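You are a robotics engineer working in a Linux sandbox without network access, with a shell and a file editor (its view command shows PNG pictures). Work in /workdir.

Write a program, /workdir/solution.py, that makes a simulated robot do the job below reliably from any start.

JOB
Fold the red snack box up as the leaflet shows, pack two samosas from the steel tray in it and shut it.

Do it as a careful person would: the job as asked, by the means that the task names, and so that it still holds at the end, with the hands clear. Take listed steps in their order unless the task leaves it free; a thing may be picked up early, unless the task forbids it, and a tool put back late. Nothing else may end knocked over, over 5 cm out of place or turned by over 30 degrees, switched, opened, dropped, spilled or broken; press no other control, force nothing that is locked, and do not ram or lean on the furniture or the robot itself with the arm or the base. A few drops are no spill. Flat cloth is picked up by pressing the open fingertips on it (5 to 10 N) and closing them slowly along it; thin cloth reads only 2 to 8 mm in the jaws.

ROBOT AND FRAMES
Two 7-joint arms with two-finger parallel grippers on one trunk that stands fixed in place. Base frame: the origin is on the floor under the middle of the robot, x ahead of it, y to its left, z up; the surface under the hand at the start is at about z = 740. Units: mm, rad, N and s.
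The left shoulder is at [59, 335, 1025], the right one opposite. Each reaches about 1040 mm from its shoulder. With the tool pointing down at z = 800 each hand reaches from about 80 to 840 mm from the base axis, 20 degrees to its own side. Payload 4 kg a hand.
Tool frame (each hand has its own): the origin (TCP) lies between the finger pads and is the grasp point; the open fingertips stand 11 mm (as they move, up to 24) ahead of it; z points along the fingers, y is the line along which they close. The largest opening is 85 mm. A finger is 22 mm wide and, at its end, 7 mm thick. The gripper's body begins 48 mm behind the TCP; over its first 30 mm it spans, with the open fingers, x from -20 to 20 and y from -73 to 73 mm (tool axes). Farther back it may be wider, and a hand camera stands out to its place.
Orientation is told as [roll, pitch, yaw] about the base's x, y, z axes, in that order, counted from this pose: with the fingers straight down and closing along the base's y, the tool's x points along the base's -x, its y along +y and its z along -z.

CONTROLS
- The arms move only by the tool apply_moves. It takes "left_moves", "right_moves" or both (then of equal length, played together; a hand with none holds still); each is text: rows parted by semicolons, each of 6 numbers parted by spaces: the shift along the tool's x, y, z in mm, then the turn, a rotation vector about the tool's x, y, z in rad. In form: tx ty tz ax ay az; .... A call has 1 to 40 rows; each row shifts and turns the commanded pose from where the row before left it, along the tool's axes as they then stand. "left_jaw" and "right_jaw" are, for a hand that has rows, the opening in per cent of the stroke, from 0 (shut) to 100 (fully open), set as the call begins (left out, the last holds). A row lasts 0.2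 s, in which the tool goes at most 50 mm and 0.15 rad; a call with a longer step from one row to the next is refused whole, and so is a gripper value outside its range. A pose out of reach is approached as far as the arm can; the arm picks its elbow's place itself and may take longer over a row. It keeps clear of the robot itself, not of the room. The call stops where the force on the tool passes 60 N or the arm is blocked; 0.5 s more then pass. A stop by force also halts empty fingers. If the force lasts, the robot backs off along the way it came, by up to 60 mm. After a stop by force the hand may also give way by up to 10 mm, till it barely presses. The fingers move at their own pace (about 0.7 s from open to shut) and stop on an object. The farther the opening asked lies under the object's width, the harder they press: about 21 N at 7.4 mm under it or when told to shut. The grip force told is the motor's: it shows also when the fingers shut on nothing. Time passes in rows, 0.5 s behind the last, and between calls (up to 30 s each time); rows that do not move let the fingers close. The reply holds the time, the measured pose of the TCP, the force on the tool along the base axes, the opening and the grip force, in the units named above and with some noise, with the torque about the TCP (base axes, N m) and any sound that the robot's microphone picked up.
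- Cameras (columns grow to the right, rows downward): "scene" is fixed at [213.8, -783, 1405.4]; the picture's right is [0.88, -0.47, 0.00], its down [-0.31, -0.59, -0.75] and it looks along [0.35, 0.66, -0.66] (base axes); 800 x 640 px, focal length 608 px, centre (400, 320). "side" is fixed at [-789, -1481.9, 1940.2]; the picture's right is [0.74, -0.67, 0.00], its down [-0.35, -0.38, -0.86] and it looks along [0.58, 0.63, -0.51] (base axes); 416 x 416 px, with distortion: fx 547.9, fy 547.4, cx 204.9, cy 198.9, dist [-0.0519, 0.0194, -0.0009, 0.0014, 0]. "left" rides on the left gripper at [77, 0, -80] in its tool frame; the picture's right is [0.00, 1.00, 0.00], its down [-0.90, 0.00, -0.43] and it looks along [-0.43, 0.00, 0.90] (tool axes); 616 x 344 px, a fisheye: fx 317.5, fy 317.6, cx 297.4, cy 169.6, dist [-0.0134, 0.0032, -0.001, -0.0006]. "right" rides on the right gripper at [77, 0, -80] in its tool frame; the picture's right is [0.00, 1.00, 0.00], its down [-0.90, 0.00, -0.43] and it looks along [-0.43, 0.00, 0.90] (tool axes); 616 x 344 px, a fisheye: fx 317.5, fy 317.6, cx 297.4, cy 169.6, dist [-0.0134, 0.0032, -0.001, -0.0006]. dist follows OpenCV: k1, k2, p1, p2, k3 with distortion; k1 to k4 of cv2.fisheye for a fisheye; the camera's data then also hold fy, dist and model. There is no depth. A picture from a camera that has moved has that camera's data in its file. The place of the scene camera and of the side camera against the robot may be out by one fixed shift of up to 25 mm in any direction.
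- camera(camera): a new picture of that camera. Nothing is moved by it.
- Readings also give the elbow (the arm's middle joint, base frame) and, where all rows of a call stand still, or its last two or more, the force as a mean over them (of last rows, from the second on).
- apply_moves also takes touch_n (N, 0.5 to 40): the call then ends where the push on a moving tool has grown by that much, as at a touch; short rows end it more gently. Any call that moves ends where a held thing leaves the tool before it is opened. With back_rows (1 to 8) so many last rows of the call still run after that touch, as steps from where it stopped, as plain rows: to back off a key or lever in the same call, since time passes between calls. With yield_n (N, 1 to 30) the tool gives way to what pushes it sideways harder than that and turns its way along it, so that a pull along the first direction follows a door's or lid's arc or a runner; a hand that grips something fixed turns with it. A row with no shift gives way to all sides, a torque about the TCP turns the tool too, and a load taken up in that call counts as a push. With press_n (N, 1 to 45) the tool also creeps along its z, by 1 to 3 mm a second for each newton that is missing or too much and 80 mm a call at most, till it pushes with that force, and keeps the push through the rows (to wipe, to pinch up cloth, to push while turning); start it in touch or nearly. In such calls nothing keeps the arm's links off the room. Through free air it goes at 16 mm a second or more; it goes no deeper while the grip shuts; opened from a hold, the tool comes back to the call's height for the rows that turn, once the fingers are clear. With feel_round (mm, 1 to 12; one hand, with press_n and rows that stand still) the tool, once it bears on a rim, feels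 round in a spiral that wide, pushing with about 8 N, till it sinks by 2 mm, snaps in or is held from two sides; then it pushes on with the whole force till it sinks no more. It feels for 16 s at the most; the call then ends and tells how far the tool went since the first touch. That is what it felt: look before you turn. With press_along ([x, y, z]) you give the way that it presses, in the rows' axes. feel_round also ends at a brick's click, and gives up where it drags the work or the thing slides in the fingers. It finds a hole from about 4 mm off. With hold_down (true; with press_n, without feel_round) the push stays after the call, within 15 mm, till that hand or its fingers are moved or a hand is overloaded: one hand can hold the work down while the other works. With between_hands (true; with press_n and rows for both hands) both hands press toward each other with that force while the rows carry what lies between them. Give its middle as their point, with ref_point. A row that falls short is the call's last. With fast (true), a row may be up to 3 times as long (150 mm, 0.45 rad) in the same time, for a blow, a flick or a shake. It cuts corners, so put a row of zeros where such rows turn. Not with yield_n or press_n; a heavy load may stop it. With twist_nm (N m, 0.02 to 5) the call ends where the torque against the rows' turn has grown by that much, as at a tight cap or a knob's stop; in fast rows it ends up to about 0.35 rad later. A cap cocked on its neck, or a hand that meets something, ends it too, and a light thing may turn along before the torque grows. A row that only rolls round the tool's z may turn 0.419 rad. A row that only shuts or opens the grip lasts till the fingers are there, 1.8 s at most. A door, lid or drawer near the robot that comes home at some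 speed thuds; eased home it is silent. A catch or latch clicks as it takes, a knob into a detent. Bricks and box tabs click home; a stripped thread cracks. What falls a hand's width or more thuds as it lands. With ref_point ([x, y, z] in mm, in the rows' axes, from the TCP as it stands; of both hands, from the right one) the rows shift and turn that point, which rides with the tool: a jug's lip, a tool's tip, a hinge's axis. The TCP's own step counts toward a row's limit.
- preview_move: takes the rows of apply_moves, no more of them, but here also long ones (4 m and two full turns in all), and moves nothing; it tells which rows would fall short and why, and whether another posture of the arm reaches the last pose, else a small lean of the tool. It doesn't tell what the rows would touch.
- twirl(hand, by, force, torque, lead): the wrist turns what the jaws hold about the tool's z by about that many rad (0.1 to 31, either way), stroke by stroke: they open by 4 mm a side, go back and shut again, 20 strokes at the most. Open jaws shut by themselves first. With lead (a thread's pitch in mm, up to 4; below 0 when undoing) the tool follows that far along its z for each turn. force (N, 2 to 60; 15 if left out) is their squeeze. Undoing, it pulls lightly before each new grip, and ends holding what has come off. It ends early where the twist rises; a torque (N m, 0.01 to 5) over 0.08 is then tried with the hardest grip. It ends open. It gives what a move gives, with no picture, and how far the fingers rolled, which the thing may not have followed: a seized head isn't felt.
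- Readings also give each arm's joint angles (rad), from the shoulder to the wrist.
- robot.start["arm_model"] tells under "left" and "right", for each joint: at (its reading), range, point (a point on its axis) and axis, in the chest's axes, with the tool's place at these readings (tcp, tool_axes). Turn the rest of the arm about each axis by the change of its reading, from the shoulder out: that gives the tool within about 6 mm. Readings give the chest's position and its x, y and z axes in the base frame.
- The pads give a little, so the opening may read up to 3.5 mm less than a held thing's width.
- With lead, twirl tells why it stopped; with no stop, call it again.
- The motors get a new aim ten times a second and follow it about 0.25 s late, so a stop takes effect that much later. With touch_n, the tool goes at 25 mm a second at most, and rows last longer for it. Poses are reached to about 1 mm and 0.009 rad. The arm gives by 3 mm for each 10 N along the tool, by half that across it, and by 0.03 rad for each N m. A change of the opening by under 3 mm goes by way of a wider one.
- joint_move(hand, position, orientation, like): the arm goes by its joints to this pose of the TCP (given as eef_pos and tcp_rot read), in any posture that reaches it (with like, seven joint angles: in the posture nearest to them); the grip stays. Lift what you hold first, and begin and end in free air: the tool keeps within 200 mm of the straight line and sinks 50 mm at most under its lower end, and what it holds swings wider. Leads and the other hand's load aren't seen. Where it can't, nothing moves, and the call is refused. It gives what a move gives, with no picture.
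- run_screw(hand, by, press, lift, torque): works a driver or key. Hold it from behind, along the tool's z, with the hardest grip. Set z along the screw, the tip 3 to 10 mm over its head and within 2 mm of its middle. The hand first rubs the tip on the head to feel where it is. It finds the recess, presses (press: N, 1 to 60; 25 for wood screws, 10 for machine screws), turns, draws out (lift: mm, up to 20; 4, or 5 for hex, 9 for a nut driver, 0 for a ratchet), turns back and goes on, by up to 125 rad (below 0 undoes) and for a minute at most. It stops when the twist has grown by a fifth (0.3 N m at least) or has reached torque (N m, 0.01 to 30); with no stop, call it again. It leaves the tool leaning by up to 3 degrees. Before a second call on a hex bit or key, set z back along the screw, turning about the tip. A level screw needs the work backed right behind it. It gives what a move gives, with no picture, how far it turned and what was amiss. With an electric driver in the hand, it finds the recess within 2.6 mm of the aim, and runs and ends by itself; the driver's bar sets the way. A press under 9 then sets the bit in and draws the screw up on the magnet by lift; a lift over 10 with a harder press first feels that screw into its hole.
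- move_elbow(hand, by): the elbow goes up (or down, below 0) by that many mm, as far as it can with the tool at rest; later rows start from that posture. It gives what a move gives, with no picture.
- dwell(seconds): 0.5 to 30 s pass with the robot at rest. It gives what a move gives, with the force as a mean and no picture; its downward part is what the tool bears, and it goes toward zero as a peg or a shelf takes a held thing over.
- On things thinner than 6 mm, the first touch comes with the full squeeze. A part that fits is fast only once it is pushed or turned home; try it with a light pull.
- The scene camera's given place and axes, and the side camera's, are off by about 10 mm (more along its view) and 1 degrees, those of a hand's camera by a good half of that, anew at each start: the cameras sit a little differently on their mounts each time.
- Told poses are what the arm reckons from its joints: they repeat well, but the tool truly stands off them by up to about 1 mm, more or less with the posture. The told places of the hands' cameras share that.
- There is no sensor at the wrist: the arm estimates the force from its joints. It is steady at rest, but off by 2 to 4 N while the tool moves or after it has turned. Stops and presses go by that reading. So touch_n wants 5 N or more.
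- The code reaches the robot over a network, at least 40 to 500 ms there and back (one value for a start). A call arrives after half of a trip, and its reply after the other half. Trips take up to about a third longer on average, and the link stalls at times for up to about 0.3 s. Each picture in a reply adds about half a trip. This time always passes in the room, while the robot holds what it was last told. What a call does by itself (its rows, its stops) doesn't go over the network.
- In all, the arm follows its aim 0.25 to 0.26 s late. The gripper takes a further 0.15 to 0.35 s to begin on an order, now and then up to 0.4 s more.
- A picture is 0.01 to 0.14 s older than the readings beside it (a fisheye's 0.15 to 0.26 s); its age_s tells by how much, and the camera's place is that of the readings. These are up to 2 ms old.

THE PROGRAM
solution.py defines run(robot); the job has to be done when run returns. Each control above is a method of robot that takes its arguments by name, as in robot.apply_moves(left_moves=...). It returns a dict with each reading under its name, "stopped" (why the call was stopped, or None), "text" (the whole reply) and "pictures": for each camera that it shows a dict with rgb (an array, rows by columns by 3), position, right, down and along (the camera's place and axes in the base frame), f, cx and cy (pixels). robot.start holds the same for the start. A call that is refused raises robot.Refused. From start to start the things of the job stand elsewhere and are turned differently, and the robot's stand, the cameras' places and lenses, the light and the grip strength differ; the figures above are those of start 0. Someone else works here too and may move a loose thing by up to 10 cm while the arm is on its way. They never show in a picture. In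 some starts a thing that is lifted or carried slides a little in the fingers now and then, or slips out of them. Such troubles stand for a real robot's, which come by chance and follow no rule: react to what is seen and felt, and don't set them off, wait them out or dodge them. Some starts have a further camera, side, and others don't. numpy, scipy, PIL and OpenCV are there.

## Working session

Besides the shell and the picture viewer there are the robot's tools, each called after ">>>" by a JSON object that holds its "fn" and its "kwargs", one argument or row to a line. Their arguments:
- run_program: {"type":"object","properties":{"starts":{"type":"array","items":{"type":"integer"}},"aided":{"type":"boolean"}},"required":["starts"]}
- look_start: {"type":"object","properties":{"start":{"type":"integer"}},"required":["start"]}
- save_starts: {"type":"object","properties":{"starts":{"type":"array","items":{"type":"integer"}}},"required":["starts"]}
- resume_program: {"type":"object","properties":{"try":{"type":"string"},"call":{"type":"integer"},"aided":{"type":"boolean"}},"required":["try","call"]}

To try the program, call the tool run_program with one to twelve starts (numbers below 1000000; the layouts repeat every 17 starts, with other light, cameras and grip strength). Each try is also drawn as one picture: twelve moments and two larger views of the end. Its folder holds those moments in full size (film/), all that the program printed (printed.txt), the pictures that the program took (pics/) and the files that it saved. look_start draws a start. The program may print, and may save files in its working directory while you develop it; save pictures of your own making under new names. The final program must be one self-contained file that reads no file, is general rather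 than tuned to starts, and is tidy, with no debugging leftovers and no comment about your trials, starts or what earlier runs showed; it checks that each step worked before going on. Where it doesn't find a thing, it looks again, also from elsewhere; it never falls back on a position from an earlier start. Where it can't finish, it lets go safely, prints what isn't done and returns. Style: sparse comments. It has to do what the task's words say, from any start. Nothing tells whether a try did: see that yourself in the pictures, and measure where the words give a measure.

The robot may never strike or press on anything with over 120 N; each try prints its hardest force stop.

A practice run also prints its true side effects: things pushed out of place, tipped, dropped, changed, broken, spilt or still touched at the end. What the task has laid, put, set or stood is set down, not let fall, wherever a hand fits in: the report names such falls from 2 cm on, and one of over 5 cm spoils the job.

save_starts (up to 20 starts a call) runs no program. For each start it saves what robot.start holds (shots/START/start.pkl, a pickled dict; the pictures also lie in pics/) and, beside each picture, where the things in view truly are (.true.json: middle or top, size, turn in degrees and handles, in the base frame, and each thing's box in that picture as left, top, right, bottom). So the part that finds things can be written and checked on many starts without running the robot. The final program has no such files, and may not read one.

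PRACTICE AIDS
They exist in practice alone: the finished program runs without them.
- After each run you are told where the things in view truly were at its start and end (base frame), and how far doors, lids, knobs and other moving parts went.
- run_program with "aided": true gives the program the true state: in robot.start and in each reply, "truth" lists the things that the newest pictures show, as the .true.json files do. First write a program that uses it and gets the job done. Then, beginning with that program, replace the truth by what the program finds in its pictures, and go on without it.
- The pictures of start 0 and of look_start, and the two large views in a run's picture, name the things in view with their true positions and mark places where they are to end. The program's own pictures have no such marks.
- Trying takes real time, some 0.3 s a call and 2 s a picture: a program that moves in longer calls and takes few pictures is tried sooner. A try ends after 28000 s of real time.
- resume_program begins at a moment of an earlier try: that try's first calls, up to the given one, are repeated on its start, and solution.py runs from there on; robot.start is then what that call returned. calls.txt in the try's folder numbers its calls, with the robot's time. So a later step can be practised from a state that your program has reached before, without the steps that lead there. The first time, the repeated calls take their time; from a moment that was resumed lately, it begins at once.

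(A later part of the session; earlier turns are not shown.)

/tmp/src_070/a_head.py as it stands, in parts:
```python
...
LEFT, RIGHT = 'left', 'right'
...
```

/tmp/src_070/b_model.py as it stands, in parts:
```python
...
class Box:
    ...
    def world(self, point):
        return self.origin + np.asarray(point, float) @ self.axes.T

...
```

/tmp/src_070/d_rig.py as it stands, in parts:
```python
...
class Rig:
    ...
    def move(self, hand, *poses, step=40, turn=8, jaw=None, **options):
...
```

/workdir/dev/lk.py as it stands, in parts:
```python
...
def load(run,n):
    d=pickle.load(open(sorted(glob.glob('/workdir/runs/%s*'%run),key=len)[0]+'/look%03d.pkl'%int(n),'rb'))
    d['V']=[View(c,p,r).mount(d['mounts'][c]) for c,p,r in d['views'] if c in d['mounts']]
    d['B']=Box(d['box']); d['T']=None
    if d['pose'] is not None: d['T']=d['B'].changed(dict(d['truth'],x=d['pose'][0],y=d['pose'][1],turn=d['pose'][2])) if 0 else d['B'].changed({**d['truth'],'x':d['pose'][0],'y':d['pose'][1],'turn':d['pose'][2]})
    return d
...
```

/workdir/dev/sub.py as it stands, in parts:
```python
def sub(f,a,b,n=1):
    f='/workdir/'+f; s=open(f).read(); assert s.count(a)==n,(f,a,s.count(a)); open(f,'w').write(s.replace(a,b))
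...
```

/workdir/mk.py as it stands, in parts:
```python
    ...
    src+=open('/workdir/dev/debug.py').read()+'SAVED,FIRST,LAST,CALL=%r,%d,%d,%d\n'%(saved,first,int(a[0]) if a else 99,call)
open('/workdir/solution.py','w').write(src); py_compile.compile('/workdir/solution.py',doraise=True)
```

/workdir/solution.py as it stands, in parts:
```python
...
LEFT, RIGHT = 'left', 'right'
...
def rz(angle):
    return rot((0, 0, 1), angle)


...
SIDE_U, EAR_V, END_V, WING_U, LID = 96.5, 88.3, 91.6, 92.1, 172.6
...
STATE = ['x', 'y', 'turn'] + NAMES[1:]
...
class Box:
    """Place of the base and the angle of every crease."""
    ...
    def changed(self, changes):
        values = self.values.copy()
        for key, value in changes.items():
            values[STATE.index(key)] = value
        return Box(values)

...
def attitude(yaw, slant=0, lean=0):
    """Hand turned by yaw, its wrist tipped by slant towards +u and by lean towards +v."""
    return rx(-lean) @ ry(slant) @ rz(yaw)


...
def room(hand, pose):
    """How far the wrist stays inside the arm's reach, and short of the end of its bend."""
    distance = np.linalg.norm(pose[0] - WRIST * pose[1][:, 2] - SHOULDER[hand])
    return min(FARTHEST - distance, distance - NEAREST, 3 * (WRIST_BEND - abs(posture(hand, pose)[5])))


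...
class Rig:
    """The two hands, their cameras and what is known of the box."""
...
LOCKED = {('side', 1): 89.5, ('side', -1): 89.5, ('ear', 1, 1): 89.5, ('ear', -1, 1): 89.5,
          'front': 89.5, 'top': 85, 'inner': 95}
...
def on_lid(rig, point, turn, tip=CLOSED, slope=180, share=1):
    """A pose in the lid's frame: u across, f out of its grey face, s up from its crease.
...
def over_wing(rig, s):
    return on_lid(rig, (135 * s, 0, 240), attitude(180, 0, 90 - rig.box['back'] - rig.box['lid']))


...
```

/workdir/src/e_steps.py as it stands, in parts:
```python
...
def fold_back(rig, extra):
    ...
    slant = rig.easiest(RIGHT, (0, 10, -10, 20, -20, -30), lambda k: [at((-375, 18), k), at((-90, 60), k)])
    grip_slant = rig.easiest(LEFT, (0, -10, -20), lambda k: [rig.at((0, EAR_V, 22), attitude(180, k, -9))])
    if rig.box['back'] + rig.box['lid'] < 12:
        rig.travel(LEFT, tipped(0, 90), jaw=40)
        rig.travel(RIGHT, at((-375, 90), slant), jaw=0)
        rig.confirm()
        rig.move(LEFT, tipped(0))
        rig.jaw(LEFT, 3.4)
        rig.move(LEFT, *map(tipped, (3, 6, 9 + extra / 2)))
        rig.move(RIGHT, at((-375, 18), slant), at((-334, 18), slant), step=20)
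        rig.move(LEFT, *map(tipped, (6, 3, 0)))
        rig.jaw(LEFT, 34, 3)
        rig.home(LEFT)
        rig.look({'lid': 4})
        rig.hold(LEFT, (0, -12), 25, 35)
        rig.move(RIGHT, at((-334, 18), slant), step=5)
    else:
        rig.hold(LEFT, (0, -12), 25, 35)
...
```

View /tmp/m.png

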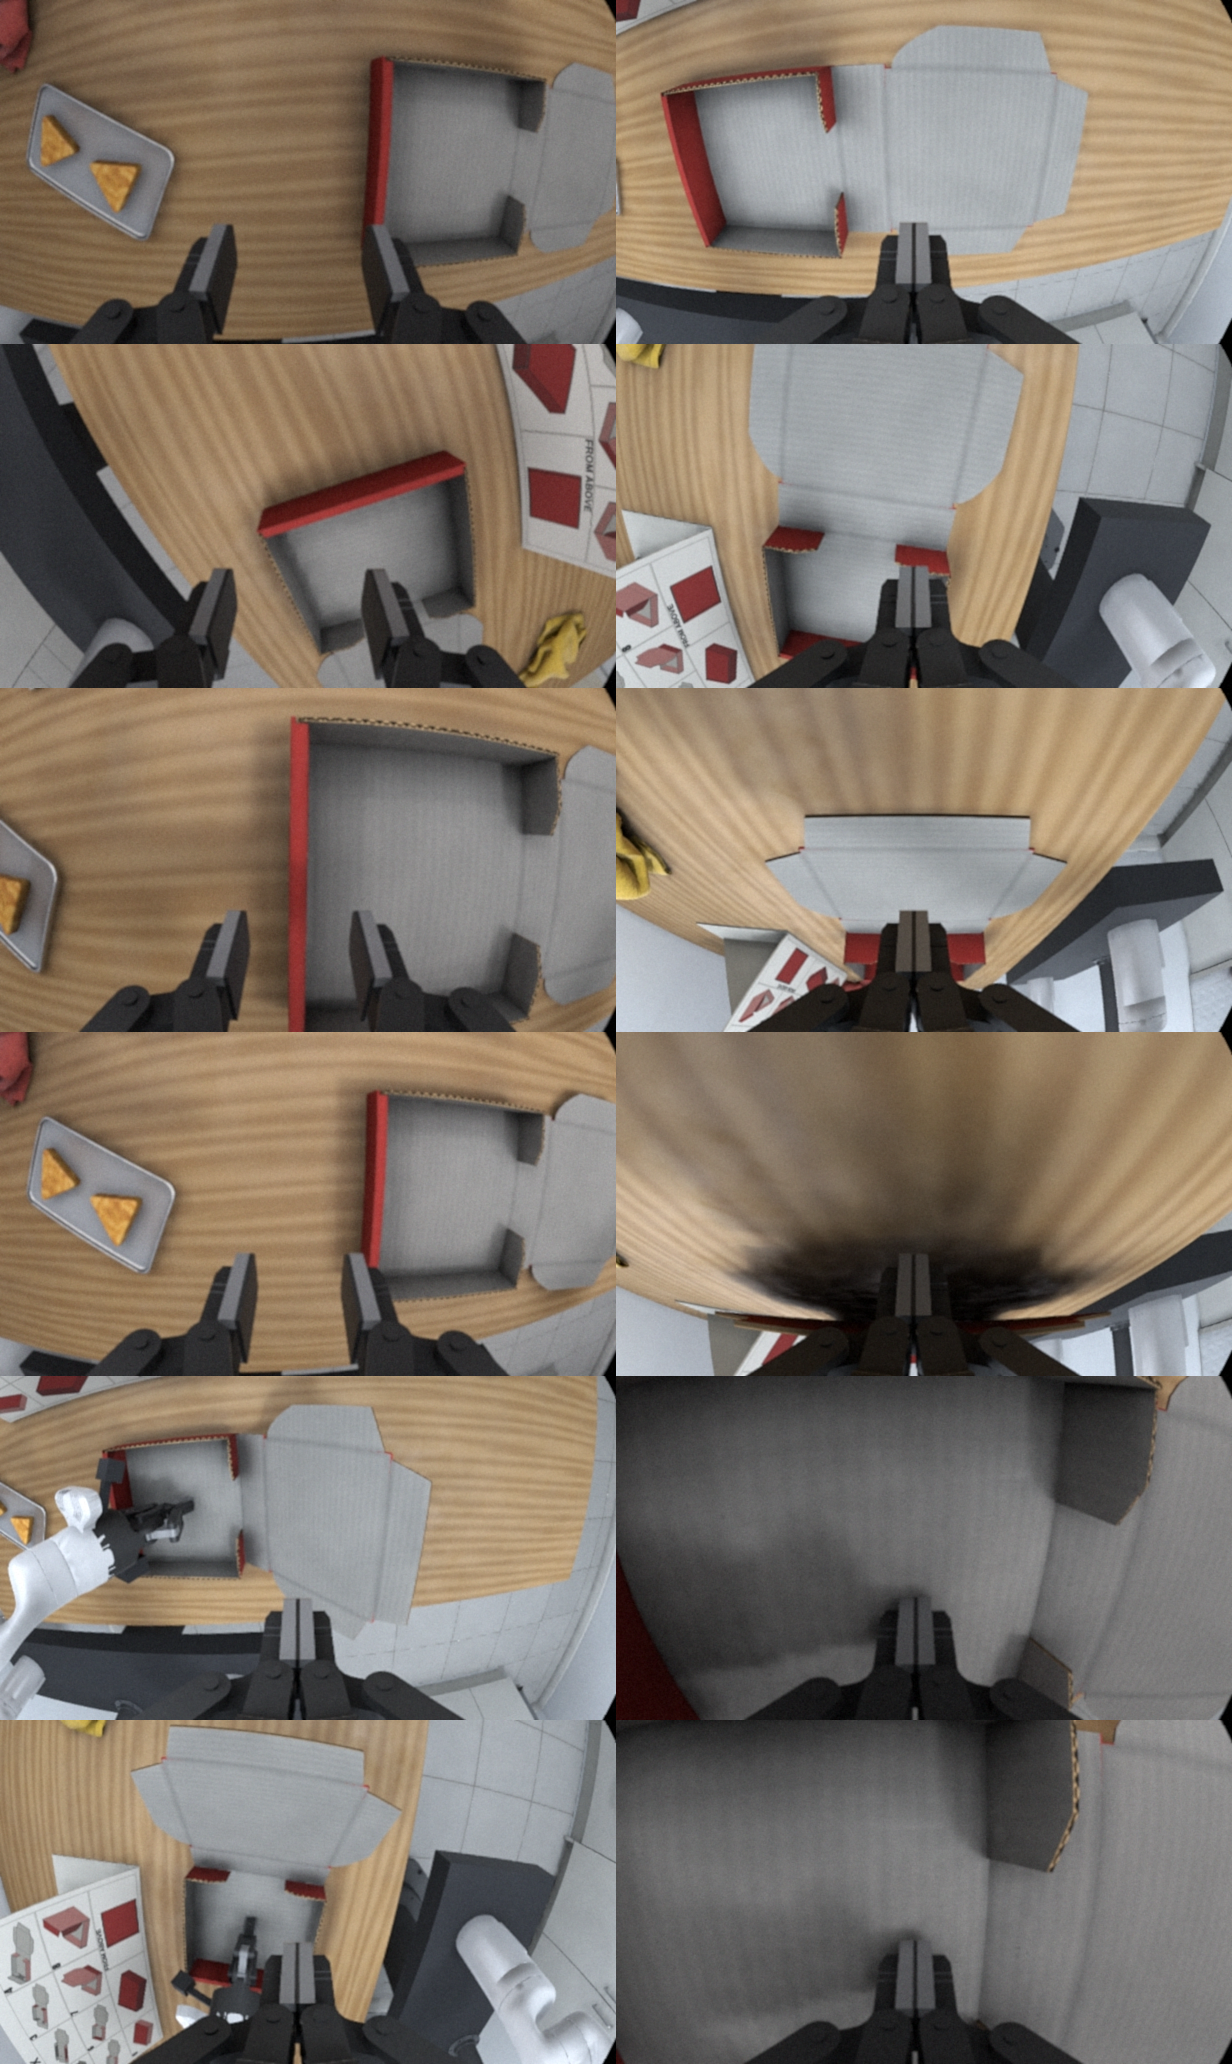

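```bash
cd /workdir; cat dev/st.sh; for r in 069_start443 069_start534 067_start*; do r=$(basename $r); [ -d runs/$r ] && (echo == $r; dev/st.sh $r 8 170 | head -60); done 2>&1 | head -90
```

```text
#!/bin/bash
# st.sh RUN STEP [grep]
awk "/STEP $2 /,/STEP $(($2+1)) /" $(ls -d /workdir/runs/$1* | head -1)/log.txt | sed 's/box\[[^]]*\]//; s/the commanded pose.*//; s/approached as far as the arm can//; s/stopped in row//; s/ E[fb][fn]=[0-9]*//g; s/ Sn=[0-9]*//; s/^  #//' | grep -vE ' (home|inspect|look_twice|look|hold|let_go|straighten):' | cut -c1-${3:-120}
== 069_start443
STEP 8 call 235 raise the back wall t=508
236 fold_back:914 l[ 0. 88. 92.] F[-2. -1. -2.] o40   
237 fold_back:915 r[  -0. -384.   84.] F[-1. -1. -1.] o0   
LOOK #240  err[-0.2 -0.9  0.1] Sf=90(93) F=89 T=85(93) I=95(86) sup 0.85/231
241 fold_back:917 l[-1. 89. 24.] F[-1. -1. -2.] o40   
242 fold_back:918 l[-1. 89. 22.] F[-1. -2. -3.] o10 I=87  
243 fold_back:919 l[ 0. 92. 23.] F[-0. -1. -3.] o10 B=-2 Lid=-1  tilt8 
244 fold_back:920 r[   0. -343.   12.] F[-4. -2.  1.] o0   tilt8 
245 fold_back:921 l[-0. 88. 22.] F[-1.  2. -2.] o10 Lid=5  
246 fold_back:922 l[-0. 88. 24.] F[-2.  0. -3.] o34 Lid=4 T=92  tilt1 
LOOK #250 * err[-2.1 -0.2 -0.1] Sf=89(93) F=89 T=85(92) I=95(88) B=-0(4) Lid=13(4) sup 0.68/171
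255 fold_back:926 r[  -1. -343.   11.] F[-3. -2.  0.] o0   
256 fold_back:931 r[   0. -106.  187.] F[-3. -2. -0.] o0 B=27 Lid=75  
257 fold_back:932 r[  -1. -188.    8.] F[-2. -3. -2.] o0 B=16 Lid=43  
258 fold_back:933 r[ -1. -99.  36.] F[-3. -9. -1.] o0 B=91 Lid=39  
259 fold_back:935 r[ -1. -99.  36.] F[-2. -9. -1.] o0   
260 fold_back:936 r[  -1. -269.   44.] F[-2. -1. -1.] o0 B=45  
261 fold_back:937 r[  21. -279.  299.] F[-1. -2. -2.] o0   
LOOK #268 * err[ 1.7  0.6 -0.7] Sf=90 F=90 T=85(92) I=95(88) B=45 Lid=39 sup 0.82/290
STEP 9 call 268 bend the far wing t=574
== 069_start534
STEP 8 call 218 raise the back wall t=512
219 fold_back:914 l[-1. 88. 92.] F[-1.  1. -1.] o40   
220 fold_back:915 r[   0. -385.   84.] F[-0.  0. -0.] o0   
LOOK #223  err[ 0.1 -1.1  0.2] Sf=90(94) F=90 T=85(91) I=95(89) sup 0.88/239
224 fold_back:917 l[ 1. 88. 24.] F[-0. -1. -3.] o40   
225 fold_back:918 l[ 1. 88. 23.] F[ 0.  0. -1.] o10 I=90  
226 fold_back:919 l[ 0. 93. 23.] F[ 0. -1. -2.] o10 B=-2 Lid=-1  tilt8 
227 fold_back:920 r[   0. -342.   12.] F[ 1. -1. -1.] o0   tilt8 
228 fold_back:921 l[ 1. 89. 23.] F[-1.  0. -1.] o10 Lid=5  
229 fold_back:922 l[ 1. 89. 24.] F[-1. -1. -2.] o34 T=89 Lid=4  tilt1 
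LOOK #233 * err[-0.3 -1.1 -0. ] Sf=89(94) F=89 T=85(89) I=95(90) B=0(4) Lid=11(4) sup 0.60/152
238 fold_back:926 r[  -1. -342.   12.] F[ 1. -2. -1.] o0   
239 fold_back:931 r[  -2. -105.  188.] F[ 1. -1. -1.] o0 B=38 Tk=1 Lid=63  
240 fold_back:932 r[  -1. -189.    9.] F[ 0.  1. -1.] o0 B=19 Lid=38  
241 fold_back:933 r[ -1. -99.  37.] F[-1. -6. -1.] o0 B=91 Lid=32  
242 fold_back:935 r[ -1. -99.  37.] F[-0. -5. -2.] o0   
243 fold_back:936 r[  -1. -268.   44.] F[-0.  0. -1.] o0 B=45 Lid=32  
244 fold_back:937 r[  20. -279.  300.] F[ 1.  1. -1.] o0   
LOOK #251 * err[ 0.2 -0.5 -0.1] Sf=90(90) F=90 T=85(89) I=95(90) B=46 Lid=31 sup 0.94/318
STEP 9 call 251 bend the far wing t=584
bash: line 252: [: too many arguments
```

```bash
cd /workdir; for d in runs/06[1-9]_start*; do [ -f $d/log.txt ] || continue; awk -v n=$(basename $d) '/^STEP 8/{f=1} /^STEP 9/{f=0} f&&/fold_back/&&/(B=|Lid=)/{s=$0; m=""; if(match(s,/ B=[0-9-]+/)) m=m substr(s,RSTART,RLENGTH); if(match(s,/ Lid=[0-9-]+/)) m=m substr(s,RSTART,RLENGTH); o=o " |" m} f&&/^LOOK.*\*/{l=$0} f&&/RETRY/{o=o " RETRY"} END{ if(l!=""){ e=""; if(match(l,/Ebf=.* F=/)) e=substr(l,RSTART,RLENGTH-3); if(match(l,/ B=.*/)) e=e substr(l,RSTART,RLENGTH); print n, o, "=>", e}}' $d/log.txt; done | cut -c1-230
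```

```text
061_start0  | Lid=-1 | Lid=5 | Lid=4 | B=36 Lid=66 | B=20 Lid=38 | B=90 Lid=34 | B=44 Lid=33 => Ebf=91 Ebn=95 B=44 Lid=33 sup 0.88/289
061_start15  | B=-2 Lid=-1 | Lid=5 | Lid=4 | B=36 Lid=66 | B=19 Lid=39 | B=90 Lid=35 | B=44 Lid=33 => Ebf=93(90) Ebn=93 B=44 Lid=34 sup 0.90/318
061_start22  | B=-2 Lid=-1 | Lid=5 | Lid=4 | B=42 Lid=58 | B=22 Lid=34 | B=90 Lid=29 | B=44 Lid=28 => Ebf=90 Ebn=89 B=45 Lid=27 sup 0.93/327
061_start6  | B=-2 Lid=-1 | Lid=5 | Lid=4 | B=37 Lid=64 | B=20 Lid=37 | B=90 Lid=32 | B=45 => Ebf=91(88) Ebn=93 B=45 Lid=31 sup 0.94/317
061_start8  | B=-2 Lid=-1 | Lid=5 | B=36 Lid=65 | B=19 Lid=38 | B=90 Lid=33 | B=44 Lid=32 => Ebf=90 Ebn=91 B=44 Lid=31 sup 0.90/315
061_start9  | B=-2 Lid=-1 | Lid=5 | Lid=4 | B=35 Lid=66 | B=19 Lid=38 | B=90 Lid=34 | B=44 Lid=33 => Ebf=90 Ebn=92 B=44 Lid=33 sup 0.88/296
066_start103  | B=-2 Lid=-1 | Lid=5 | Lid=4 | B=44 Lid=56 | B=23 Lid=33 | B=90 Lid=28 | B=44 Lid=27 => Ebf=93(91) Ebn=95(92) B=46 Lid=25 sup 0.85/319
066_start121  | B=-2 Lid=-1 | Lid=5 | Lid=4 | B=41 Lid=59 | B=22 Lid=35 | B=90 Lid=29 | B=44 => Ebf=91 Ebn=94 B=44 Lid=28 sup 0.90/331
066_start139  | B=-2 Lid=-1 | Lid=5 | Lid=4 | B=32 Lid=70 | B=18 Lid=40 | B=90 Lid=36 | B=45 Lid=36 => Ebf=91 Ebn=92 B=44 Lid=37 sup 0.88/292
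066_start157  | Lid=-1 | Lid=5 | Lid=4 | B=37 Lid=64 | B=19 Lid=38 | B=90 Lid=32 | B=44 Lid=31 => Ebf=91 Ebn=92 B=44 Lid=31 sup 0.91/309
066_start175  | B=-2 Lid=-1 | Lid=5 | Lid=4 | B=29 Lid=74 | B=16 Lid=43 | B=90 Lid=38 | B=45 => Ebf=90 Ebn=92 B=45 Lid=37 sup 0.94/248
066_start194  | B=-2 Lid=-1 | Lid=5 | Lid=4 | B=30 Lid=72 | B=19 Lid=38 | B=90 Lid=35 | B=45 Lid=34 => Ebf=92 Ebn=97 B=44 Lid=34 sup 0.91/296
066_start214  | B=-2 Lid=-1 | Lid=5 | Lid=4 | B=33 Lid=68 | B=18 Lid=40 | B=90 Lid=35 | B=44 => Ebf=91 Ebn=96 B=45 Lid=34 sup 0.91/297
066_start232  | B=-2 Lid=-1 | Lid=5 | Lid=4 | B=26 Lid=76 | B=16 Lid=43 | B=91 Lid=40 | B=46 => Ebf=91 Ebn=95 B=46 Lid=39 sup 0.86/301
066_start250  | B=-2 Lid=-1 | Lid=5 | Lid=3 | B=52 Lid=43 | B=28 Lid=23 | B=76 Lid=19 | B=33 Lid=18 RETRY | B=57 Lid=42 | B=33 Lid=22 | B=91 Lid=25 | B=43 Lid=24 => Ebf=90 Ebn=92 B=41 Lid=26 sup 0.94/345
066_start268  | B=-2 Lid=-1 | Lid=5 | Lid=4 | B=80 Lid=12 | B=46 Lid=4 | B=91 Lid=2 | B=39 Lid=1 => Ebf=93 Ebn=99(96) B=39 sup 0.93/402
066_start286  | B=-2 Lid=-1 | Lid=5 | Lid=4 | B=37 Lid=64 | B=19 Lid=38 | B=90 Lid=32 | B=45 => Ebf=91 Ebn=94 B=45 Lid=32 sup 0.95/309
066_start305  | B=-2 Lid=-1 | Lid=5 | Lid=3 | B=39 Lid=57 | B=22 Lid=31 | B=75 Lid=28 | B=33 Lid=25 RETRY | B=56 Lid=43 | B=33 Lid=25 | B=91 Lid=28 | B=44 => Ebf=91 Ebn=93 B=40(44) Lid=31(27) sup 0.73/220
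067_start157  | B=-2 Lid=-1 | Lid=5 | Lid=3 | B=5 Lid=5 | B=77 Lid=15 | B=44 Lid=7 | B=90 Lid=5 | B=39 Lid=4 => Ebf=91 Ebn=87 B=38 Lid=4 sup 0.82/335
067_start175  | B=-2 Lid=-1 | Lid=5 | Lid=4 | B=29 Lid=74 | B=16 Lid=43 | B=90 Lid=40 | B=45 Lid=39 => Ebf=92(89) Ebn=90 B=48 Lid=36 sup 0.92/324
067_start214  | B=-2 Lid=-1 | Lid=5 | Lid=4 RETRY | Lid=-1 | Lid=5 | Lid=4 RETRY | Lid=-1 | Lid=5 | Lid=4 RETRY | B=-2 Lid=-1 | Lid=5 | Lid=4 => Ebf=89 Ebn=97
067_start250  | B=-2 Lid=-1 | Lid=5 | Lid=4 | B=34 Lid=68 | B=18 Lid=40 | B=91 Lid=36 | B=45 Lid=35 => Ebf=91 Ebn=94 B=45 Lid=35 sup 0.95/310
067_start305  | B=-2 Lid=-1 | Lid=5 | Lid=3 | B=5 Lid=5 | B=31 Lid=72 | B=17 Lid=42 | B=91 Lid=37 | B=45 => Ebf=91 Ebn=92 B=44 Lid=38 sup 0.90/288
067_start340  | B=-2 Lid=-1 | Lid=5 | Lid=4 RETRY | Lid=-1 | Lid=5 | Lid=4 RETRY | Lid=-1 | Lid=5 | Lid=4 RETRY | Lid=-1 | Lid=5 | Lid=4 => Ebf=92 Ebn=98(94)
067_start363  | B=-2 Lid=-1 | Lid=5 | Lid=4 RETRY | B=-2 Lid=-1 | Lid=5 RETRY | Lid=-1 | Lid=5 | Lid=4 RETRY | Lid=-1 | Lid=5 | Lid=4 | B=27 Lid=77 | B=15 Lid=44 | B=91 Lid=39 | B=46 Lid=40 => Ebf=92 Ebn=94 B=48 Lid=38 sup 0.83/28
067_start382  | B=-2 Lid=-1 | Lid=5 | Lid=4 | B=32 Lid=70 | B=19 Lid=40 | B=90 Lid=36 | B=44 Lid=34 => Ebf=91 Ebn=89 B=45 Lid=34 sup 0.89/317
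067_start400  | B=-2 Lid=-1 | Lid=5 | Lid=4 | B=28 Lid=75 | B=15 Lid=45 | B=90 Lid=40 | B=46 Lid=40 => Ebf=91 Ebn=89 B=46 Lid=40 sup 0.83/262
067_start423  | B=-2 Lid=-1 | Lid=5 | Lid=4 | B=30 Lid=74 | B=16 Lid=44 | B=91 Lid=40 | B=46 Lid=38 => Ebf=93(90) Ebn=96 B=48(46) Lid=35(38) sup 0.86/260
068_start175  | Lid=-1 | Lid=5 | Lid=4 | B=39 Lid=63 | B=19 Lid=38 | B=91 Lid=33 | B=45 Lid=32 => Ebf=93(90) Ebn=95 B=47 Lid=30 sup 0.95/322
068_start305  | B=-2 Lid=-1 | Lid=5 | Lid=4 | B=39 Lid=62 | B=20 Lid=36 | B=90 Lid=31 | B=45 => Ebf=92(89) Ebn=93 B=44 Lid=31 sup 0.85/306
068_start363  | B=-2 Lid=-1 | Lid=5 | Lid=4 | B=40 Lid=61 | B=20 Lid=37 | B=90 Lid=31 | B=45 => Ebf=92(89) Ebn=96 B=46 Lid=29 sup 0.84/294
068_start400  | B=-2 Lid=-1 | Lid=5 | Lid=4 | B=38 Lid=63 | B=20 Lid=38 | B=90 Lid=33 | B=45 Lid=32 => Ebf=92 Ebn=92 B=46 Lid=30 sup 0.87/308
068_start423  | B=-2 Lid=-1 | Lid=5 | Lid=4 | B=34 Lid=67 | B=18 Lid=40 | B=91 Lid=36 | B=44 Lid=34 => Ebf=93(89) Ebn=96 B=46 Lid=32 sup 0.90/308
069_start443  | B=-2 Lid=-1 | Lid=5 | Lid=4 | B=27 Lid=75 | B=16 Lid=43 | B=91 Lid=39 | B=45 => Ebf=90 Ebn=95 B=45 Lid=39 sup 0.82/290
069_start461  | B=-2 Lid=-1 | Lid=5 | B=41 Lid=60 | B=21 Lid=36 | B=90 Lid=30 | B=44 => Ebf=94(90) Ebn=96 B=45 Lid=28 sup 0.88/299
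069_start479  | B=-2 Lid=-1 | Lid=5 | B=36 Lid=66 | B=18 Lid=39 | B=90 Lid=34 | B=44 Lid=33 => Ebf=91 Ebn=92 B=44 Lid=33 sup 0.90/296
069_start497  | B=-2 Lid=-1 | Lid=5 | Lid=4 | B=46 Lid=54 | B=24 Lid=31 | B=89 Lid=26 | B=42 Lid=25 => Ebf=90 Ebn=90 B=41 Lid=25 sup 0.94/376
069_start516  | B=-2 Lid=-1 | Lid=5 | Lid=4 | B=75 Lid=17 | B=43 Lid=8 | B=91 Lid=6 | B=39 Lid=5 => Ebf=92 Ebn=96 B=39 Lid=5 sup 0.85/369
069_start534  | B=-2 Lid=-1 | Lid=5 | Lid=4 | B=38 Lid=63 | B=19 Lid=38 | B=91 Lid=32 | B=45 Lid=32 => Ebf=92(90) Ebn=95 B=46 Lid=31 sup 0.94/318
069_start553  | Lid=-1 | Lid=5 | Lid=4 | B=33 Lid=69 | B=19 Lid=39 | B=90 Lid=35 | B=44 Lid=34 => Ebf=90 Ebn=89 B=42 Lid=36 sup 0.93/319
069_start571  | B=-2 Lid=-1 | Lid=5 | Lid=4 | B=39 Lid=62 | B=20 Lid=37 | B=90 Lid=31 | B=44 Lid=30 => Ebf=93(90) Ebn=96 B=45 Lid=29 sup 0.89/318
069_start590  | B=-2 Lid=-1 | Lid=5 | Lid=4 | B=36 Lid=66 | B=19 Lid=39 | B=91 Lid=35 | B=44 Lid=33 => Ebf=90 Ebn=93 B=44 Lid=34 sup 0.88/304
069_start608  | B=-2 Lid=-1 | Lid=5 | Lid=4 | B=67 Lid=28 | B=38 Lid=14 | B=90 Lid=11 | B=40 Lid=10 => Ebf=91 Ebn=92 B=39 Lid=11 sup 0.94/387
```

```bash
cd /workdir; python3 -c "
import json,glob
for f in sorted(glob.glob('runs/070_start1011/pics/*_right.json')):
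    j=json.load(open(f)); print(f[-14:-11],[round(x) for x in j['position']],[round(x,2) for x in j['along']], end=' | ')
"; echo; grep -h "PLACE\|survey" runs/061_start8/log.txt runs/067_start{382,280,297}/log.txt 2>/dev/null | cut -c1-200; for s in 443 461 479 497 516 534 553 571 590 608 157 250 305 340 363 382 400 423; do echo -n "$s:$((s%17)) "; done
```

```text
000 [410, -395, 1128] [0.43, 0.0, -0.9] | 010 [484, -538, 1071] [-0.07, 0.42, -0.9] | 014 [608, -425, 1070] [-0.43, 0.0, -0.9] | 017 [503, -298, 1071] [-0.07, -0.42, -0.9] | 021 [556, -433, 950] [-0.43, -0.0, -0.9] | 046 [498, -654, 974] [0.21, 0.4, -0.89] | 056 [558, -503, 1041] [-0.43, 0.04, -0.9] | 070 [330, -379, 924] [0.09, 0.42, -0.9] | 085 [560, -510, 1041] [-0.43, 0.05, -0.9] | 090 [396, -585, 1040] [-0.03, 0.43, -0.9] | 100 [559, -410, 924] [-0.0, 0.44, -0.9] | 115 [564, -508, 1041] [-0.42, 0.04, -0.9] | 119 [402, -589, 1041] [-0.03, 0.43, -0.9] | 130 [562, -563, 940] [0.06, 0.58, -0.81] | 137 [563, -512, 1041] [-0.43, 0.04, -0.9] | 141 [401, -591, 1040] [-0.03, 0.43, -0.9] | 146 [325, -534, 941] [-0.08, 0.57, -0.82] | 153 [566, -511, 1039] [-0.43, 0.04, -0.9] | 157 [402, -590, 1041] [-0.03, 0.43, -0.9] | 169 [521, -440, 834] [-0.37, 0.5, -0.78] | 180 [520, -440, 834] [-0.37, 0.5, -0.78] | 184 [520, -440, 834] [-0.37, 0.5, -0.78] | 196 [520, -440, 834] [-0.37, 0.5, -0.78] | 200 [520, -440, 834] [-0.37, 0.5, -0.78] | 218 [520, -440, 834] [-0.37, 0.5, -0.78] | 222 [520, -440, 834] [-0.37, 0.5, -0.78] | 254 [562, -512, 1041] [-0.43, 0.04, -0.9] | 259 [401, -591, 1040] [-0.03, 0.43, -0.9] | 265 [408, -838, 866] [0.08, 0.87, -0.49] | 275 [411, -794, 793] [0.09, 0.87, -0.49] | 290 [571, -512, 1161] [-0.43, 0.04, -0.9] | 295 [409, -592, 1161] [-0.04, 0.43, -0.9] | 304 [409, -592, 1161] [-0.04, 0.43, -0.9]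 | 316 [577, -513, 1161] [-0.43, 0.04, -0.9] | 321 [417, -595, 1160] [-0.04, 0.42, -0.9] | 331 [417, -595, 1161] [-0.04, 0.42, -0.9] | 342 [583, -528, 1161] [-0.43, 0.04, -0.9] | 348 [423, -612, 1160] [-0.03, 0.43, -0.9] | 357 [423, -611, 1160] [-0.03, 0.43, -0.9] | 369 [590, -543, 1160] [-0.42, 0.04, -0.9] | 374 [431, -624, 1160] [-0.04, 0.43, -0.9] | 383 [431, -624, 1161] [-0.04, 0.42, -0.9] | 395 [601, -557, 1159] [-0.43, 0.04, -0.9] | 400 [439, -640, 1160] [-0.04, 0.43, -0.9] | 
  #5 survey:1065 r[  -1. -130.  238.] F[ 1.  1. -0.] o85  box[30.   5.1 -0.4] 
  #6 survey:1066 r[  -0. -130.  238.] F[ 1.  2. -0.] o85  box[30.   5.1 -0.4] 
  #8 survey:1065 r[ 50. -81. 239.] F[ 3.  3. -0.] o85  box[30.   5.1 -0.4] 
  #9 survey:1066 r[ 50. -81. 239.] F[ 3.  2. -1.] o85  box[30.   5.1 -0.4] 
  #11 survey:1065 r[ -0. -40. 239.] F[ 4.  2. -0.] o85  box[30.   5.1 -0.4] 
  #12 survey:1066 r[ -0. -40. 239.] F[ 4.  1. -1.] o85  box[30.   5.1 -0.4] 
  #14 survey:1065 r[   0. -100.  119.] F[2. 3. 1.] o85  box[30.   5.1 -0.4] 
  #15 survey:1066 r[   0. -100.  119.] F[2. 3. 1.] o85  box[30.   5.1 -0.4] 
  #17 survey:1068 r[ -37. -168.  299.] F[ 2.  3. -1.] o85  box[30.   5.1 -0.4] 
  #18 survey:1065 l[-41.  34. 230.] F[-4.  2. -1.] o85  box[30.   5.1 -0.4] 
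  #19 survey:1066 l[-41.  34. 230.] F[-3.  2. -1.] o85  box[30.   5.1 -0.4] 
  #21 survey:1065 l[  9.  73. 234.] F[-3.  0. -2.] o85  box[30.   5.1 -0.4] 
  #22 survey:1066 l[  9.  73. 233.] F[-3.  0. -2.] o85  box[30.   5.1 -0.4] 
  #24 survey:1065 l[-41.  92. 233.] F[-2.  1. -1.] o85  box[30.   5.1 -0.4] 
  #25 survey:1066 l[-41.  92. 232.] F[-3.  1. -0.] o85  box[30.   5.1 -0.4] 
  #27 survey:1065 l[-21. 100. 117.] F[-4.  1. -1.] o85  box[30.   5.1 -0.4] 
  #28 survey:1066 l[-21. 101. 118.] F[-4.  1. -1.] o85  box[30.   5.1 -0.4] 
  #30 survey:1068 l[-214.  675.  298.] F[-3.  2.  0.] o85  box[30.   5.1 -0.4] 
LOOK #30 survey [ 479.9 -325.4  -12.4] err[-0.5 -0.2  0. ] 
PLACE [ 479.9 -325.4  -12.4] [-24   6] [ 447.9 -320.1   -6.4] [16.  58.4]
PLACE [ 449.6 -319.2   -7.3] [0 0] [ 449.6 -319.2   -7.3] [56. 56.]
  #5 survey:1095 r[  -0. -130.  239.] F[-2. -1.  0.] o85  box[ 1.9 -7.  -0.4] 
  #6 survey:1096 r[  -0. -131.  239.] F[-2. -1. -1.] o85  box[ 1.9 -7.  -0.4] 
  #8 survey:1095 r[ 50. -80. 238.] F[-2. -2.  0.] o85  box[ 1.9 -7.  -0.4] 
  #9 survey:1096 r[ 50. -80. 239.] F[-2. -2.  0.] o85  box[ 1.9 -7.  -0.4] 
  #11 survey:1095 r[ -0. -40. 240.] F[-1. -1.  0.] o85  box[ 1.9 -7.  -0.4] 
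  #12 survey:1096 r[ -0. -40. 240.] F[-2. -2.  0.] o85  box[ 1.9 -7.  -0.4] 
  #14 survey:1095 r[   1. -100.  119.] F[-2.  0.  1.] o85  box[ 1.9 -7.  -0.4] 
  #15 survey:1096 r[   1. -100.  119.] F[-2. -0.  0.] o85  box[ 1.9 -7.  -0.4] 
  #17 survey:1098 r[ -64. -179.  299.] F[-1. -1.  0.] o85  box[ 1.9 -7.  -0.4] 
  #18 survey:1095 l[-43.  33. 234.] F[ 2. -4. -3.] o85  box[ 1.9 -7.  -0.4] 
  #19 survey:1096 l[-43.  33. 234.] F[ 2. -4. -3.] o85  box[ 1.9 -7.  -0.4] 
  #21 survey:1095 l[-31.  78. 222.] F[ 4. -6. -5.] o85  box[ 1.9 -7.  -0.4] 
  #22 survey:1096 l[-31.  79. 222.] F[ 4. -6. -6.] o85  box[ 1.9 -7.  -0.4] 
  #24 survey:1095 l[-42.  93. 232.] F[ 3. -5. -4.] o85  box[ 1.9 -7.  -0.4] 
  #25 survey:1096 l[-42.  93. 232.] F[ 3. -6. -3.] o85  box[ 1.9 -7.  -0.4] 
  #27 survey:1095 l[-21. 100. 117.] F[ 4. -6. -3.] o85  box[ 1.9 -7.  -0.4] 
  #28 survey:1096 l[-21. 100. 117.] F[ 4. -7. -3.] o85  box[ 1.9 -7.  -0.4] 
  #30 survey:1098 l[-243.  663.  297.] F[ 3. -6. -4.] o85  box[ 1.9 -7.  -0.4] 
LOOK #30 survey [ 479.7 -325.6  -12.1] err[-0.7 -0.4  0.3] 
PLACE [ 479.7 -325.6  -12.1] [-24   6] [ 447.7 -320.4   -6.1] [12.8 58.4]
PLACE [ 450.6 -320.9   -7. ] [0 0] [ 450.6 -320.9   -7. ] [53.6 53.6]
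443:1 461:2 479:3 497:4 516:6 534:7 553:9 571:10 590:12 608:13 157:4 250:12 305:16 340:0 363:6 382:8 400:9 423:15 
```

```bash
cd /workdir; for r in 066_start268 069_start516; do echo == $r; dev/st.sh $r 15 150; done; dev/st.sh 069_start516 9 150; dev/st.sh 069_start516 13 150
```

```text
== 066_start268
STEP 15 call 404 shut the lid t=987
405 shut_lid:1038 l[ -0. 100.  25.] F[-1.  4. -0.] o0   
406 shut_lid:1040 r[  -0. -244.   54.] F[-0. -3.  0.] o0 B=40  
407 shut_lid:1041 r[ -0. -16.  99.] F[-0. -2.  1.] o0 B=91 Lid=56  
408 shut_lid:1043 l[ -1. 140.  35.] F[ 2.  1. -1.] o0   
409 shut_lid:1044 l[ -0. 147. 180.] F[-0.  1. -2.] o33   
LOOK #412 * err[-0.2 -0.9 -0.2] Sf=90(93)(96) F=89 T=85(90) I=95(90) B=92 Lid=55 Wf=105(102) Wn=92 Tk=54 sup 0.86/228
413 shut_lid:1046 l[ -0.  67. 128.] F[-1.  2.  1.] o33 Lid=61 Tk=62  
414 shut_lid:1047 r[   0. -104.   33.] F[-1. -4. -1.] o0 Tk=64  
415 shut_lid:1048 l[-0. 64. 67.] F[-0.  6.  3.] o34 B=87 Lid=83 Tk=92  
416 shut_lid:1051 l[ 0. 81. 71.] F[-0.  2.  2.] o62 Lid=85  
417 shut_lid:1052 l[ 0. 82. 45.] F[0. 1. 4.] o62 B=88 T=88 I=92 Lid=93 Tk=86 Wf=101  
418 shut_lid:1053 l[ 0. 82. 44.] F[-0.  1.  2.] o62   
419 shut_lid:1054 l[-0. 83. 60.] F[0. 2. 1.] o62   
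420 shut_lid:1055 r[  -0. -165.   94.] F[-0. -1. -2.] o0   
LOOK #430 * err[-0.2 -0.3 -0.3] Sf=90(90) F=89 T=85(88) I=95(92) B=90 Lid=90(94) Wf=105(101) Wn=92 Tk=87 sup 0.81/470
END 430 {'Sf': 89.4, 'F': 89.4, 'B': 87.5, 'Eff': 89.6, 'Ebf': 89.4, 'T': 87.9, 'Sn': 89.4, 'I': 91.5, 'Efn': 89.6, 'Ebn': 89.5, 'Lid': 93.6, 'Tk': 85
== 069_start516
STEP 15 call 412 shut the lid t=926
413 shut_lid:1038 l[  0. 126.  95.] F[ 2. -0.  1.] o0   
LOOK #416  err[ 0.1 -0.8 -0. ] Sf=90 F=89 T=85(91) I=95(88) B=30(35) Lid=11(4) Wf=94 Wn=92 Tk=51 sup 0.78/357
417 shut_lid:1040 l[-0. 99. 25.] F[ 3. -1. -1.] o0   
418 shut_lid:1043 r[   0. -242.   58.] F[ 1. -1. -0.] o0 B=36  
419 shut_lid:1044 r[ -0. -15.  98.] F[ 3. -2.  0.] o0 B=91 Lid=58  
420 shut_lid:1046 l[ -0. 138.  35.] F[ 2. -2. -2.] o0   
421 shut_lid:1047 l[  0. 145. 179.] F[ 0. -2. -1.] o33   
LOOK #424 * err[ 0.2 -1.5  0.1] Sf=90(92) F=89 T=85(91) I=95(88) B=92 Lid=56 Wf=94 Wn=92 Tk=51 sup 0.89/225
425 shut_lid:1049 l[ -0.  67. 128.] F[ 1. -2. -0.] o33 Lid=62 Tk=60  
426 shut_lid:1050 r[  -0. -104.   33.] F[ 1. -1. -1.] o0   
427 shut_lid:1051 l[ 0. 64. 68.] F[2. 3. 1.] o34 B=87 Lid=83 Tk=92  
428 shut_lid:1054 l[ 0. 81. 71.] F[ 1.  1. -1.] o62 Lid=85  
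429 shut_lid:1055 l[-0. 81. 45.] F[3. 0. 2.] o62 B=88 Lid=93 T=89 Tk=86 I=90  
430 shut_lid:1056 l[-0. 81. 45.] F[ 3. -0.  0.] o62   
431 shut_lid:1057 l[ 0. 81. 60.] F[ 1. -0. -2.] o62   
432 shut_lid:1058 r[  -0. -164.   93.] F[ 1.  1. -1.] o0   
LOOK #442 * err[ 0.  -1.3  0.1] Sf=89(89) F=89 T=85(89) I=95(90) B=89 Lid=91 Wf=95 Wn=92 Tk=87 sup 0.74/407
END 442 {'B': 87.5, 'Sf': 89.4, 'Ebf': 89.4, 'Sn': 89.4, 'Ebn': 89.4, 'Lid': 93.5, 'F': 89.4, 'Wf': 93.9, 'Eff': 89.6, 'T': 89.3, 'Wn': 91.8, 'Tk': 86
STEP 9 call 253 bend the far wing t=589
LOOK #261  err[-0.1 -0.5  0.1] Sf=90 F=89 T=85(91) I=95(88) B=38 Lid=5 sup 0.92/181
262 roll_wing:968 r[ 124. -273.  162.] F[-1.  0. -0.] o50   
263 roll_wing:969 r[ 124. -232.  124.] F[1. 0. 0.] o50   
264 roll_wing:970 r[ 123. -229.  122.] F[2. 1. 0.] o3   
265 roll_wing:971 r[  78. -210.  143.] F[ 7.  1. -2.] o3 B=39 Wf=118  
266 roll_wing:972 r[  78. -211.  143.] F[ 5. -0. -0.] o3   
267 roll_wing:973 r[ 102. -209.  144.] F[-1. -3.  2.] o3 Wf=70  
268 roll_wing:974 r[ 103. -210.  145.] F[-0. -0. -0.] o32 Wf=68  
269 roll_wing:975 r[ 103. -257.  188.] F[ 1. -0. -1.] o32   
LOOK #276 * err[ 0.9 -0.7 -0.1] Sf=90 F=89 T=85(91) I=95(88) B=38 Lid=5 Wf=68 sup 0.90/373
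STEP 10 call 276 bend the near wing t=648
STEP 13 call 322 bend the flap t=763
LOOK #330  err[ 0.1 -1.2 -0.1] Sf=90 F=89 T=85(91) I=95(88) B=35 Lid=5 Wf=94 Wn=92 sup 0.95/259
331 roll_flap:1005 r[  20. -335.  201.] F[0. 1. 0.] o50   
332 roll_flap:1006 r[  20. -273.  149.] F[-1.  0. -0.] o50   
333 roll_flap:1007 r[  20. -271.  147.] F[-0.  0. -0.] o3 Tk=0  
334 roll_flap:1008 r[  20. -257.  148.] F[-1. -2. -2.] o3 Lid=6 Tk=94  
335 roll_flap:1009 r[  21. -257.  148.] F[ 0. -3. -2.] o3   
336 roll_flap:1010 r[  21. -263.  150.] F[ 4. -3. -0.] o3 B=34 Tk=56  
337 roll_flap:1011 r[  20. -263.  152.] F[ 2. -2. -2.] o42 Tk=53  
338 roll_flap:1012 r[  20. -254.  233.] F[ 1. -1. -2.] o42   
LOOK #349 * err[ 0.1 -0.8 -0.1] Sf=89(90) F=89 T=85(91) I=95(88) B=31(35) Lid=9(4) Wf=94 Wn=92 Tk=51 sup 0.94/789
STEP 14 call 349 pack two samosas t=822
```

```bash
cd /workdir; cat > /tmp/r1.py <<'E'
import sys; sys.path.insert(0,'/workdir')
exec(open('/workdir/solution.py').read())
class R: pass
rig=Rig.__new__(Rig)
def rooms(x,y,t,B,L):
    rig.box=Box(np.r_[x,y,t,np.zeros(len(STATE)-3)]).changed({**LOCKED,'back':B,'lid':L})
    out=[]
    for s in (1,-1):
        def grip(slant, angle, height=134):
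            spin = rz(angle * s)
            return on_lid(rig, (WING_U * s, 0, height) + spin @ (31 * s, 0, 0), spin @ attitude(180, slant * s), slope=80, share=np.clip((angle - 70) / 20, 0, 1))
        out.append(max(min(room(RIGHT,p) for p in (grip(k,0,190),grip(k,0),grip(k,118),grip(k,60),grip(k,70,200))) for k in (14,11,8)))
        out.append(room(RIGHT,over_wing(rig,s)))
    g=on_lid(rig, (20, 0, LID+90), attitude(180, -10))
    out.append(room(RIGHT,g))
    return np.round(out)
for x,t in ((450,-7),(430,0),(470,-15)):
  for y in (-330,-290,-250,-210,-170):
    print(x,t,y,rooms(x,y,t,39,3),rooms(x,y,t,35,3),rooms(x,y,t,42,17),rooms(x,y,t,44,32))
E
python3 /tmp/r1.py; grep -h "^PLACE" runs/066*/log.txt runs/069*/log.txt | grep "\[0 0\]" | sort -k4 -n | cut -c1-40 | head -8
```

```text
450 -7 -330 [-59.  68.  79. 146.  24.] [-64.  69.  69. 153.  12.] [ 13.  69. 117. 123.  71.] [ 49.  71.  85. 108. 108.]
450 -7 -290 [-14.  88.  94. 142.  43.] [-30.  89.  85. 140.  32.] [ 31.  84. 113. 124.  84.] [ 58.  75.  62. 108. 115.]
450 -7 -250 [ 10. 105. 108. 119.  60.] [ -1. 107. 100. 116.  50.] [ 46.  89.  82. 124.  96.] [ 66.  78.  42. 107. 122.]
450 -7 -210 [ 30. 111. 105.  99.  75.] [ 21. 117. 107.  94.  66.] [ 60.  93.  53. 115. 107.] [ 73.  81.  27. 106. 128.]
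450 -7 -170 [ 47. 115.  71.  82.  89.] [ 39. 122.  86.  76.  82.] [ 72.  95.  27. 106. 118.] [ 80.  82.  16. 106. 134.]
430 0 -330 [-67.  61.  60. 142.   2.] [-70.  60.  49. 149. -14.] [ -0.  66. 106. 122.  56.] [ 45.  72.  99. 108. 100.]
430 0 -290 [-44.  79.  76. 147.  23.] [-66.  80.  66. 154.  10.] [ 18.  81. 111. 124.  70.] [ 54.  76.  79. 108. 107.]
430 0 -250 [-12.  96.  91. 139.  41.] [-27.  97.  82. 137.  30.] [ 33.  87. 110. 124.  82.] [ 61.  78.  58. 107. 114.]
430 0 -210 [ 10. 108. 105. 118.  57.] [ -1. 111.  97. 115.  48.] [ 47.  91.  83. 124.  94.] [ 68.  80.  40. 106. 121.]
430 0 -170 [ 28. 111. 105. 100.  73.] [ 19. 117. 106.  96.  64.] [ 59.  93.  56. 115. 105.] [ 73.  81.  27. 106. 127.]
470 -15 -330 [-11.  83. 101. 141.  50.] [-25.  84.  92. 139.  39.] [ 32.  78. 108. 124.  89.] [ 56.  72.  63. 108. 117.]
470 -15 -290 [ 15. 103. 108. 117.  66.] [  5. 106. 107. 113.  57.] [ 49.  88.  75. 124. 100.] [ 66.  77.  42. 107. 124.]
470 -15 -250 [ 36. 112.  93.  95.  81.] [ 27. 118. 106.  89.  73.] [ 63.  93.  45. 114. 112.] [ 75.  80.  25. 106. 130.]
470 -15 -210 [ 53. 117.  57.  76.  95.] [ 46. 123.  71.  69.  88.] [ 77.  96.  17. 102. 123.] [ 82.  82.  13. 105. 136.]
470 -15 -170 [ 70. 121.  21.  62. 109.] [ 63. 128.  34.  53. 102.] [ 89.  99.  -9.  95. 133.] [ 89.  84.   6. 105. 141.]
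PLACE [ 438.7 -265.1   -7.2] [0 0] [ 438
PLACE [ 403.8 -209.2   -1.5] [0 0] [ 403
PLACE [ 413.7 -209.    -0.4] [0 0] [ 413
PLACE [ 504.3 -169.3   -3.4] [0 0] [ 504
PLACE [ 428.1 -152.9   -2. ] [0 0] [ 428
PLACE [ 465.4 -147.5  -12.6] [0 0] [ 465
PLACE [ 429.6 -138.5   -0.4] [0 0] [ 429
PLACE [ 429.7 -137.4   -1.8] [0 0] [ 429
```

```bash
cd /workdir; cat > /tmp/e.py <<'E'
exec(open('/workdir/dev/sub.py').read())
sub('e_steps',"""        rig.move(LEFT, *map(tipped, (3, 6, 9 + extra / 2)))
""","""        # Far to the right, the open lid would be out of reach: the box is drawn to where its front part lay.
        x, y, _ = rig.box.world((0, np.clip(-215 - rig.box['y'], 0, 100), 0))
        rig.box = rig.box.changed({'x': x, 'y': y})
        rig.move(LEFT, *map(tipped, (0, 3, 6, 9 + extra / 2)), step=10)
""")
E
cat dev/sub.py; python3 /tmp/e.py; grep -n "drawn to" -A4 src/e_steps.py; ./mk.py; python3 dev/t8.py | tail -30
```

```text
def sub(f,a,b,n=1):
    f='/workdir/'+f; s=open(f).read(); assert s.count(a)==n,(f,a,s.count(a)); open(f,'w').write(s.replace(a,b))
def cut(f,a,b,new):
    f='/workdir/'+f; s=open(f).read(); i=s.index(a); j=s.index(b,i) if b else len(s); open(f,'w').write(s[:i]+new+s[j:])
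(442, -46, -4)  | gaps 
(410, -50, -5) bend_near_wing.R -7 | gaps 
(446, -165, -8)  | gaps 
(448, -266, -8) raise_near_side.R -1 | gaps 
(453, -320, -8) raise_near_side.R -1 | gaps 
(501, -176, -4)  | gaps 
(515, -150, -10)  | gaps 
(480, -100, -10)  | gaps 
(400, -100, 2)  | gaps 
(455, -140, 3)  | gaps Traceback (most recent call last):
  File "/tmp/e.py", line 2, in <module>
    sub('e_steps',"""        rig.move(LEFT, *map(tipped, (3, 6, 9 + extra / 2)))
    ~~~^^^^^^^^^^^^^^^^^^^^^^^^^^^^^^^^^^^^^^^^^^^^^^^^^^^^^^^^^^^^^^^^^^^^^^^^^
    ""","""        # Far to the right, the open lid would be out of reach: the box is drawn to where its front part lay.
    ^^^^^^^^^^^^^^^^^^^^^^^^^^^^^^^^^^^^^^^^^^^^^^^^^^^^^^^^^^^^^^^^^^^^^^^^^^^^^^^^^^^^^^^^^^^^^^^^^^^^^^^^^^^^^^^^^^^^
    ...<2 lines>...
            rig.move(LEFT, *map(tipped, (0, 3, 6, 9 + extra / 2)), step=10)
            ^^^^^^^^^^^^^^^^^^^^^^^^^^^^^^^^^^^^^^^^^^^^^^^^^^^^^^^^^^^^^^^
    """)
    ^^^^
  File "<string>", line 2, in sub
FileNotFoundError: [Errno 2] No such file or directory: '/workdir/e_steps'
```

```bash
cd /workdir; sed -i "s#sub('e_steps'#sub('src/e_steps.py'#" /tmp/e.py; python3 /tmp/e.py; grep -n "drawn to" -A4 src/e_steps.py; ./mk.py; python3 dev/t8.py | tail -30; cat dev/t8.py | head -60
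```

```text
183:        # Far to the right, the open lid would be out of reach: the box is drawn to where its front part lay.
184-        x, y, _ = rig.box.world((0, np.clip(-215 - rig.box['y'], 0, 100), 0))
185-        rig.box = rig.box.changed({'x': x, 'y': y})
186-        rig.move(LEFT, *map(tipped, (0, 3, 6, 9 + extra / 2)), step=10)
187-        rig.move(RIGHT, at((-375, 18), slant), at((-334, 18), slant), step=20)
(442, -46, -4)  | gaps 
(410, -50, -5) bend_near_wing.R -7 | gaps 
(446, -165, -8)  | gaps 
(448, -266, -8) raise_near_side.R -1 | gaps 
(453, -320, -8) raise_near_side.R -1 | gaps 
(501, -176, -4)  | gaps 
(515, -150, -10)  | gaps 
(480, -100, -10)  | gaps 
(400, -100, 2)  | gaps 
(455, -140, 3)  | gaps 
exec(open('/workdir/dev/dry.py').read())
for p in ((442,-46,-4),(410,-50,-5),(446,-165,-8),(448,-266,-8),(453,-320,-8),(501,-176,-4),(515,-150,-10),(480,-100,-10),(400,-100,2),(455,-140,3)):
    r=dry(*p,True); G={}
    for l in r.log: G[l[0]]=min(G.get(l[0],999),l[3])
    print(p,worst(r,6),'| gaps',' '.join('%s %d'%kv for kv in G.items() if kv[1]<5))
```

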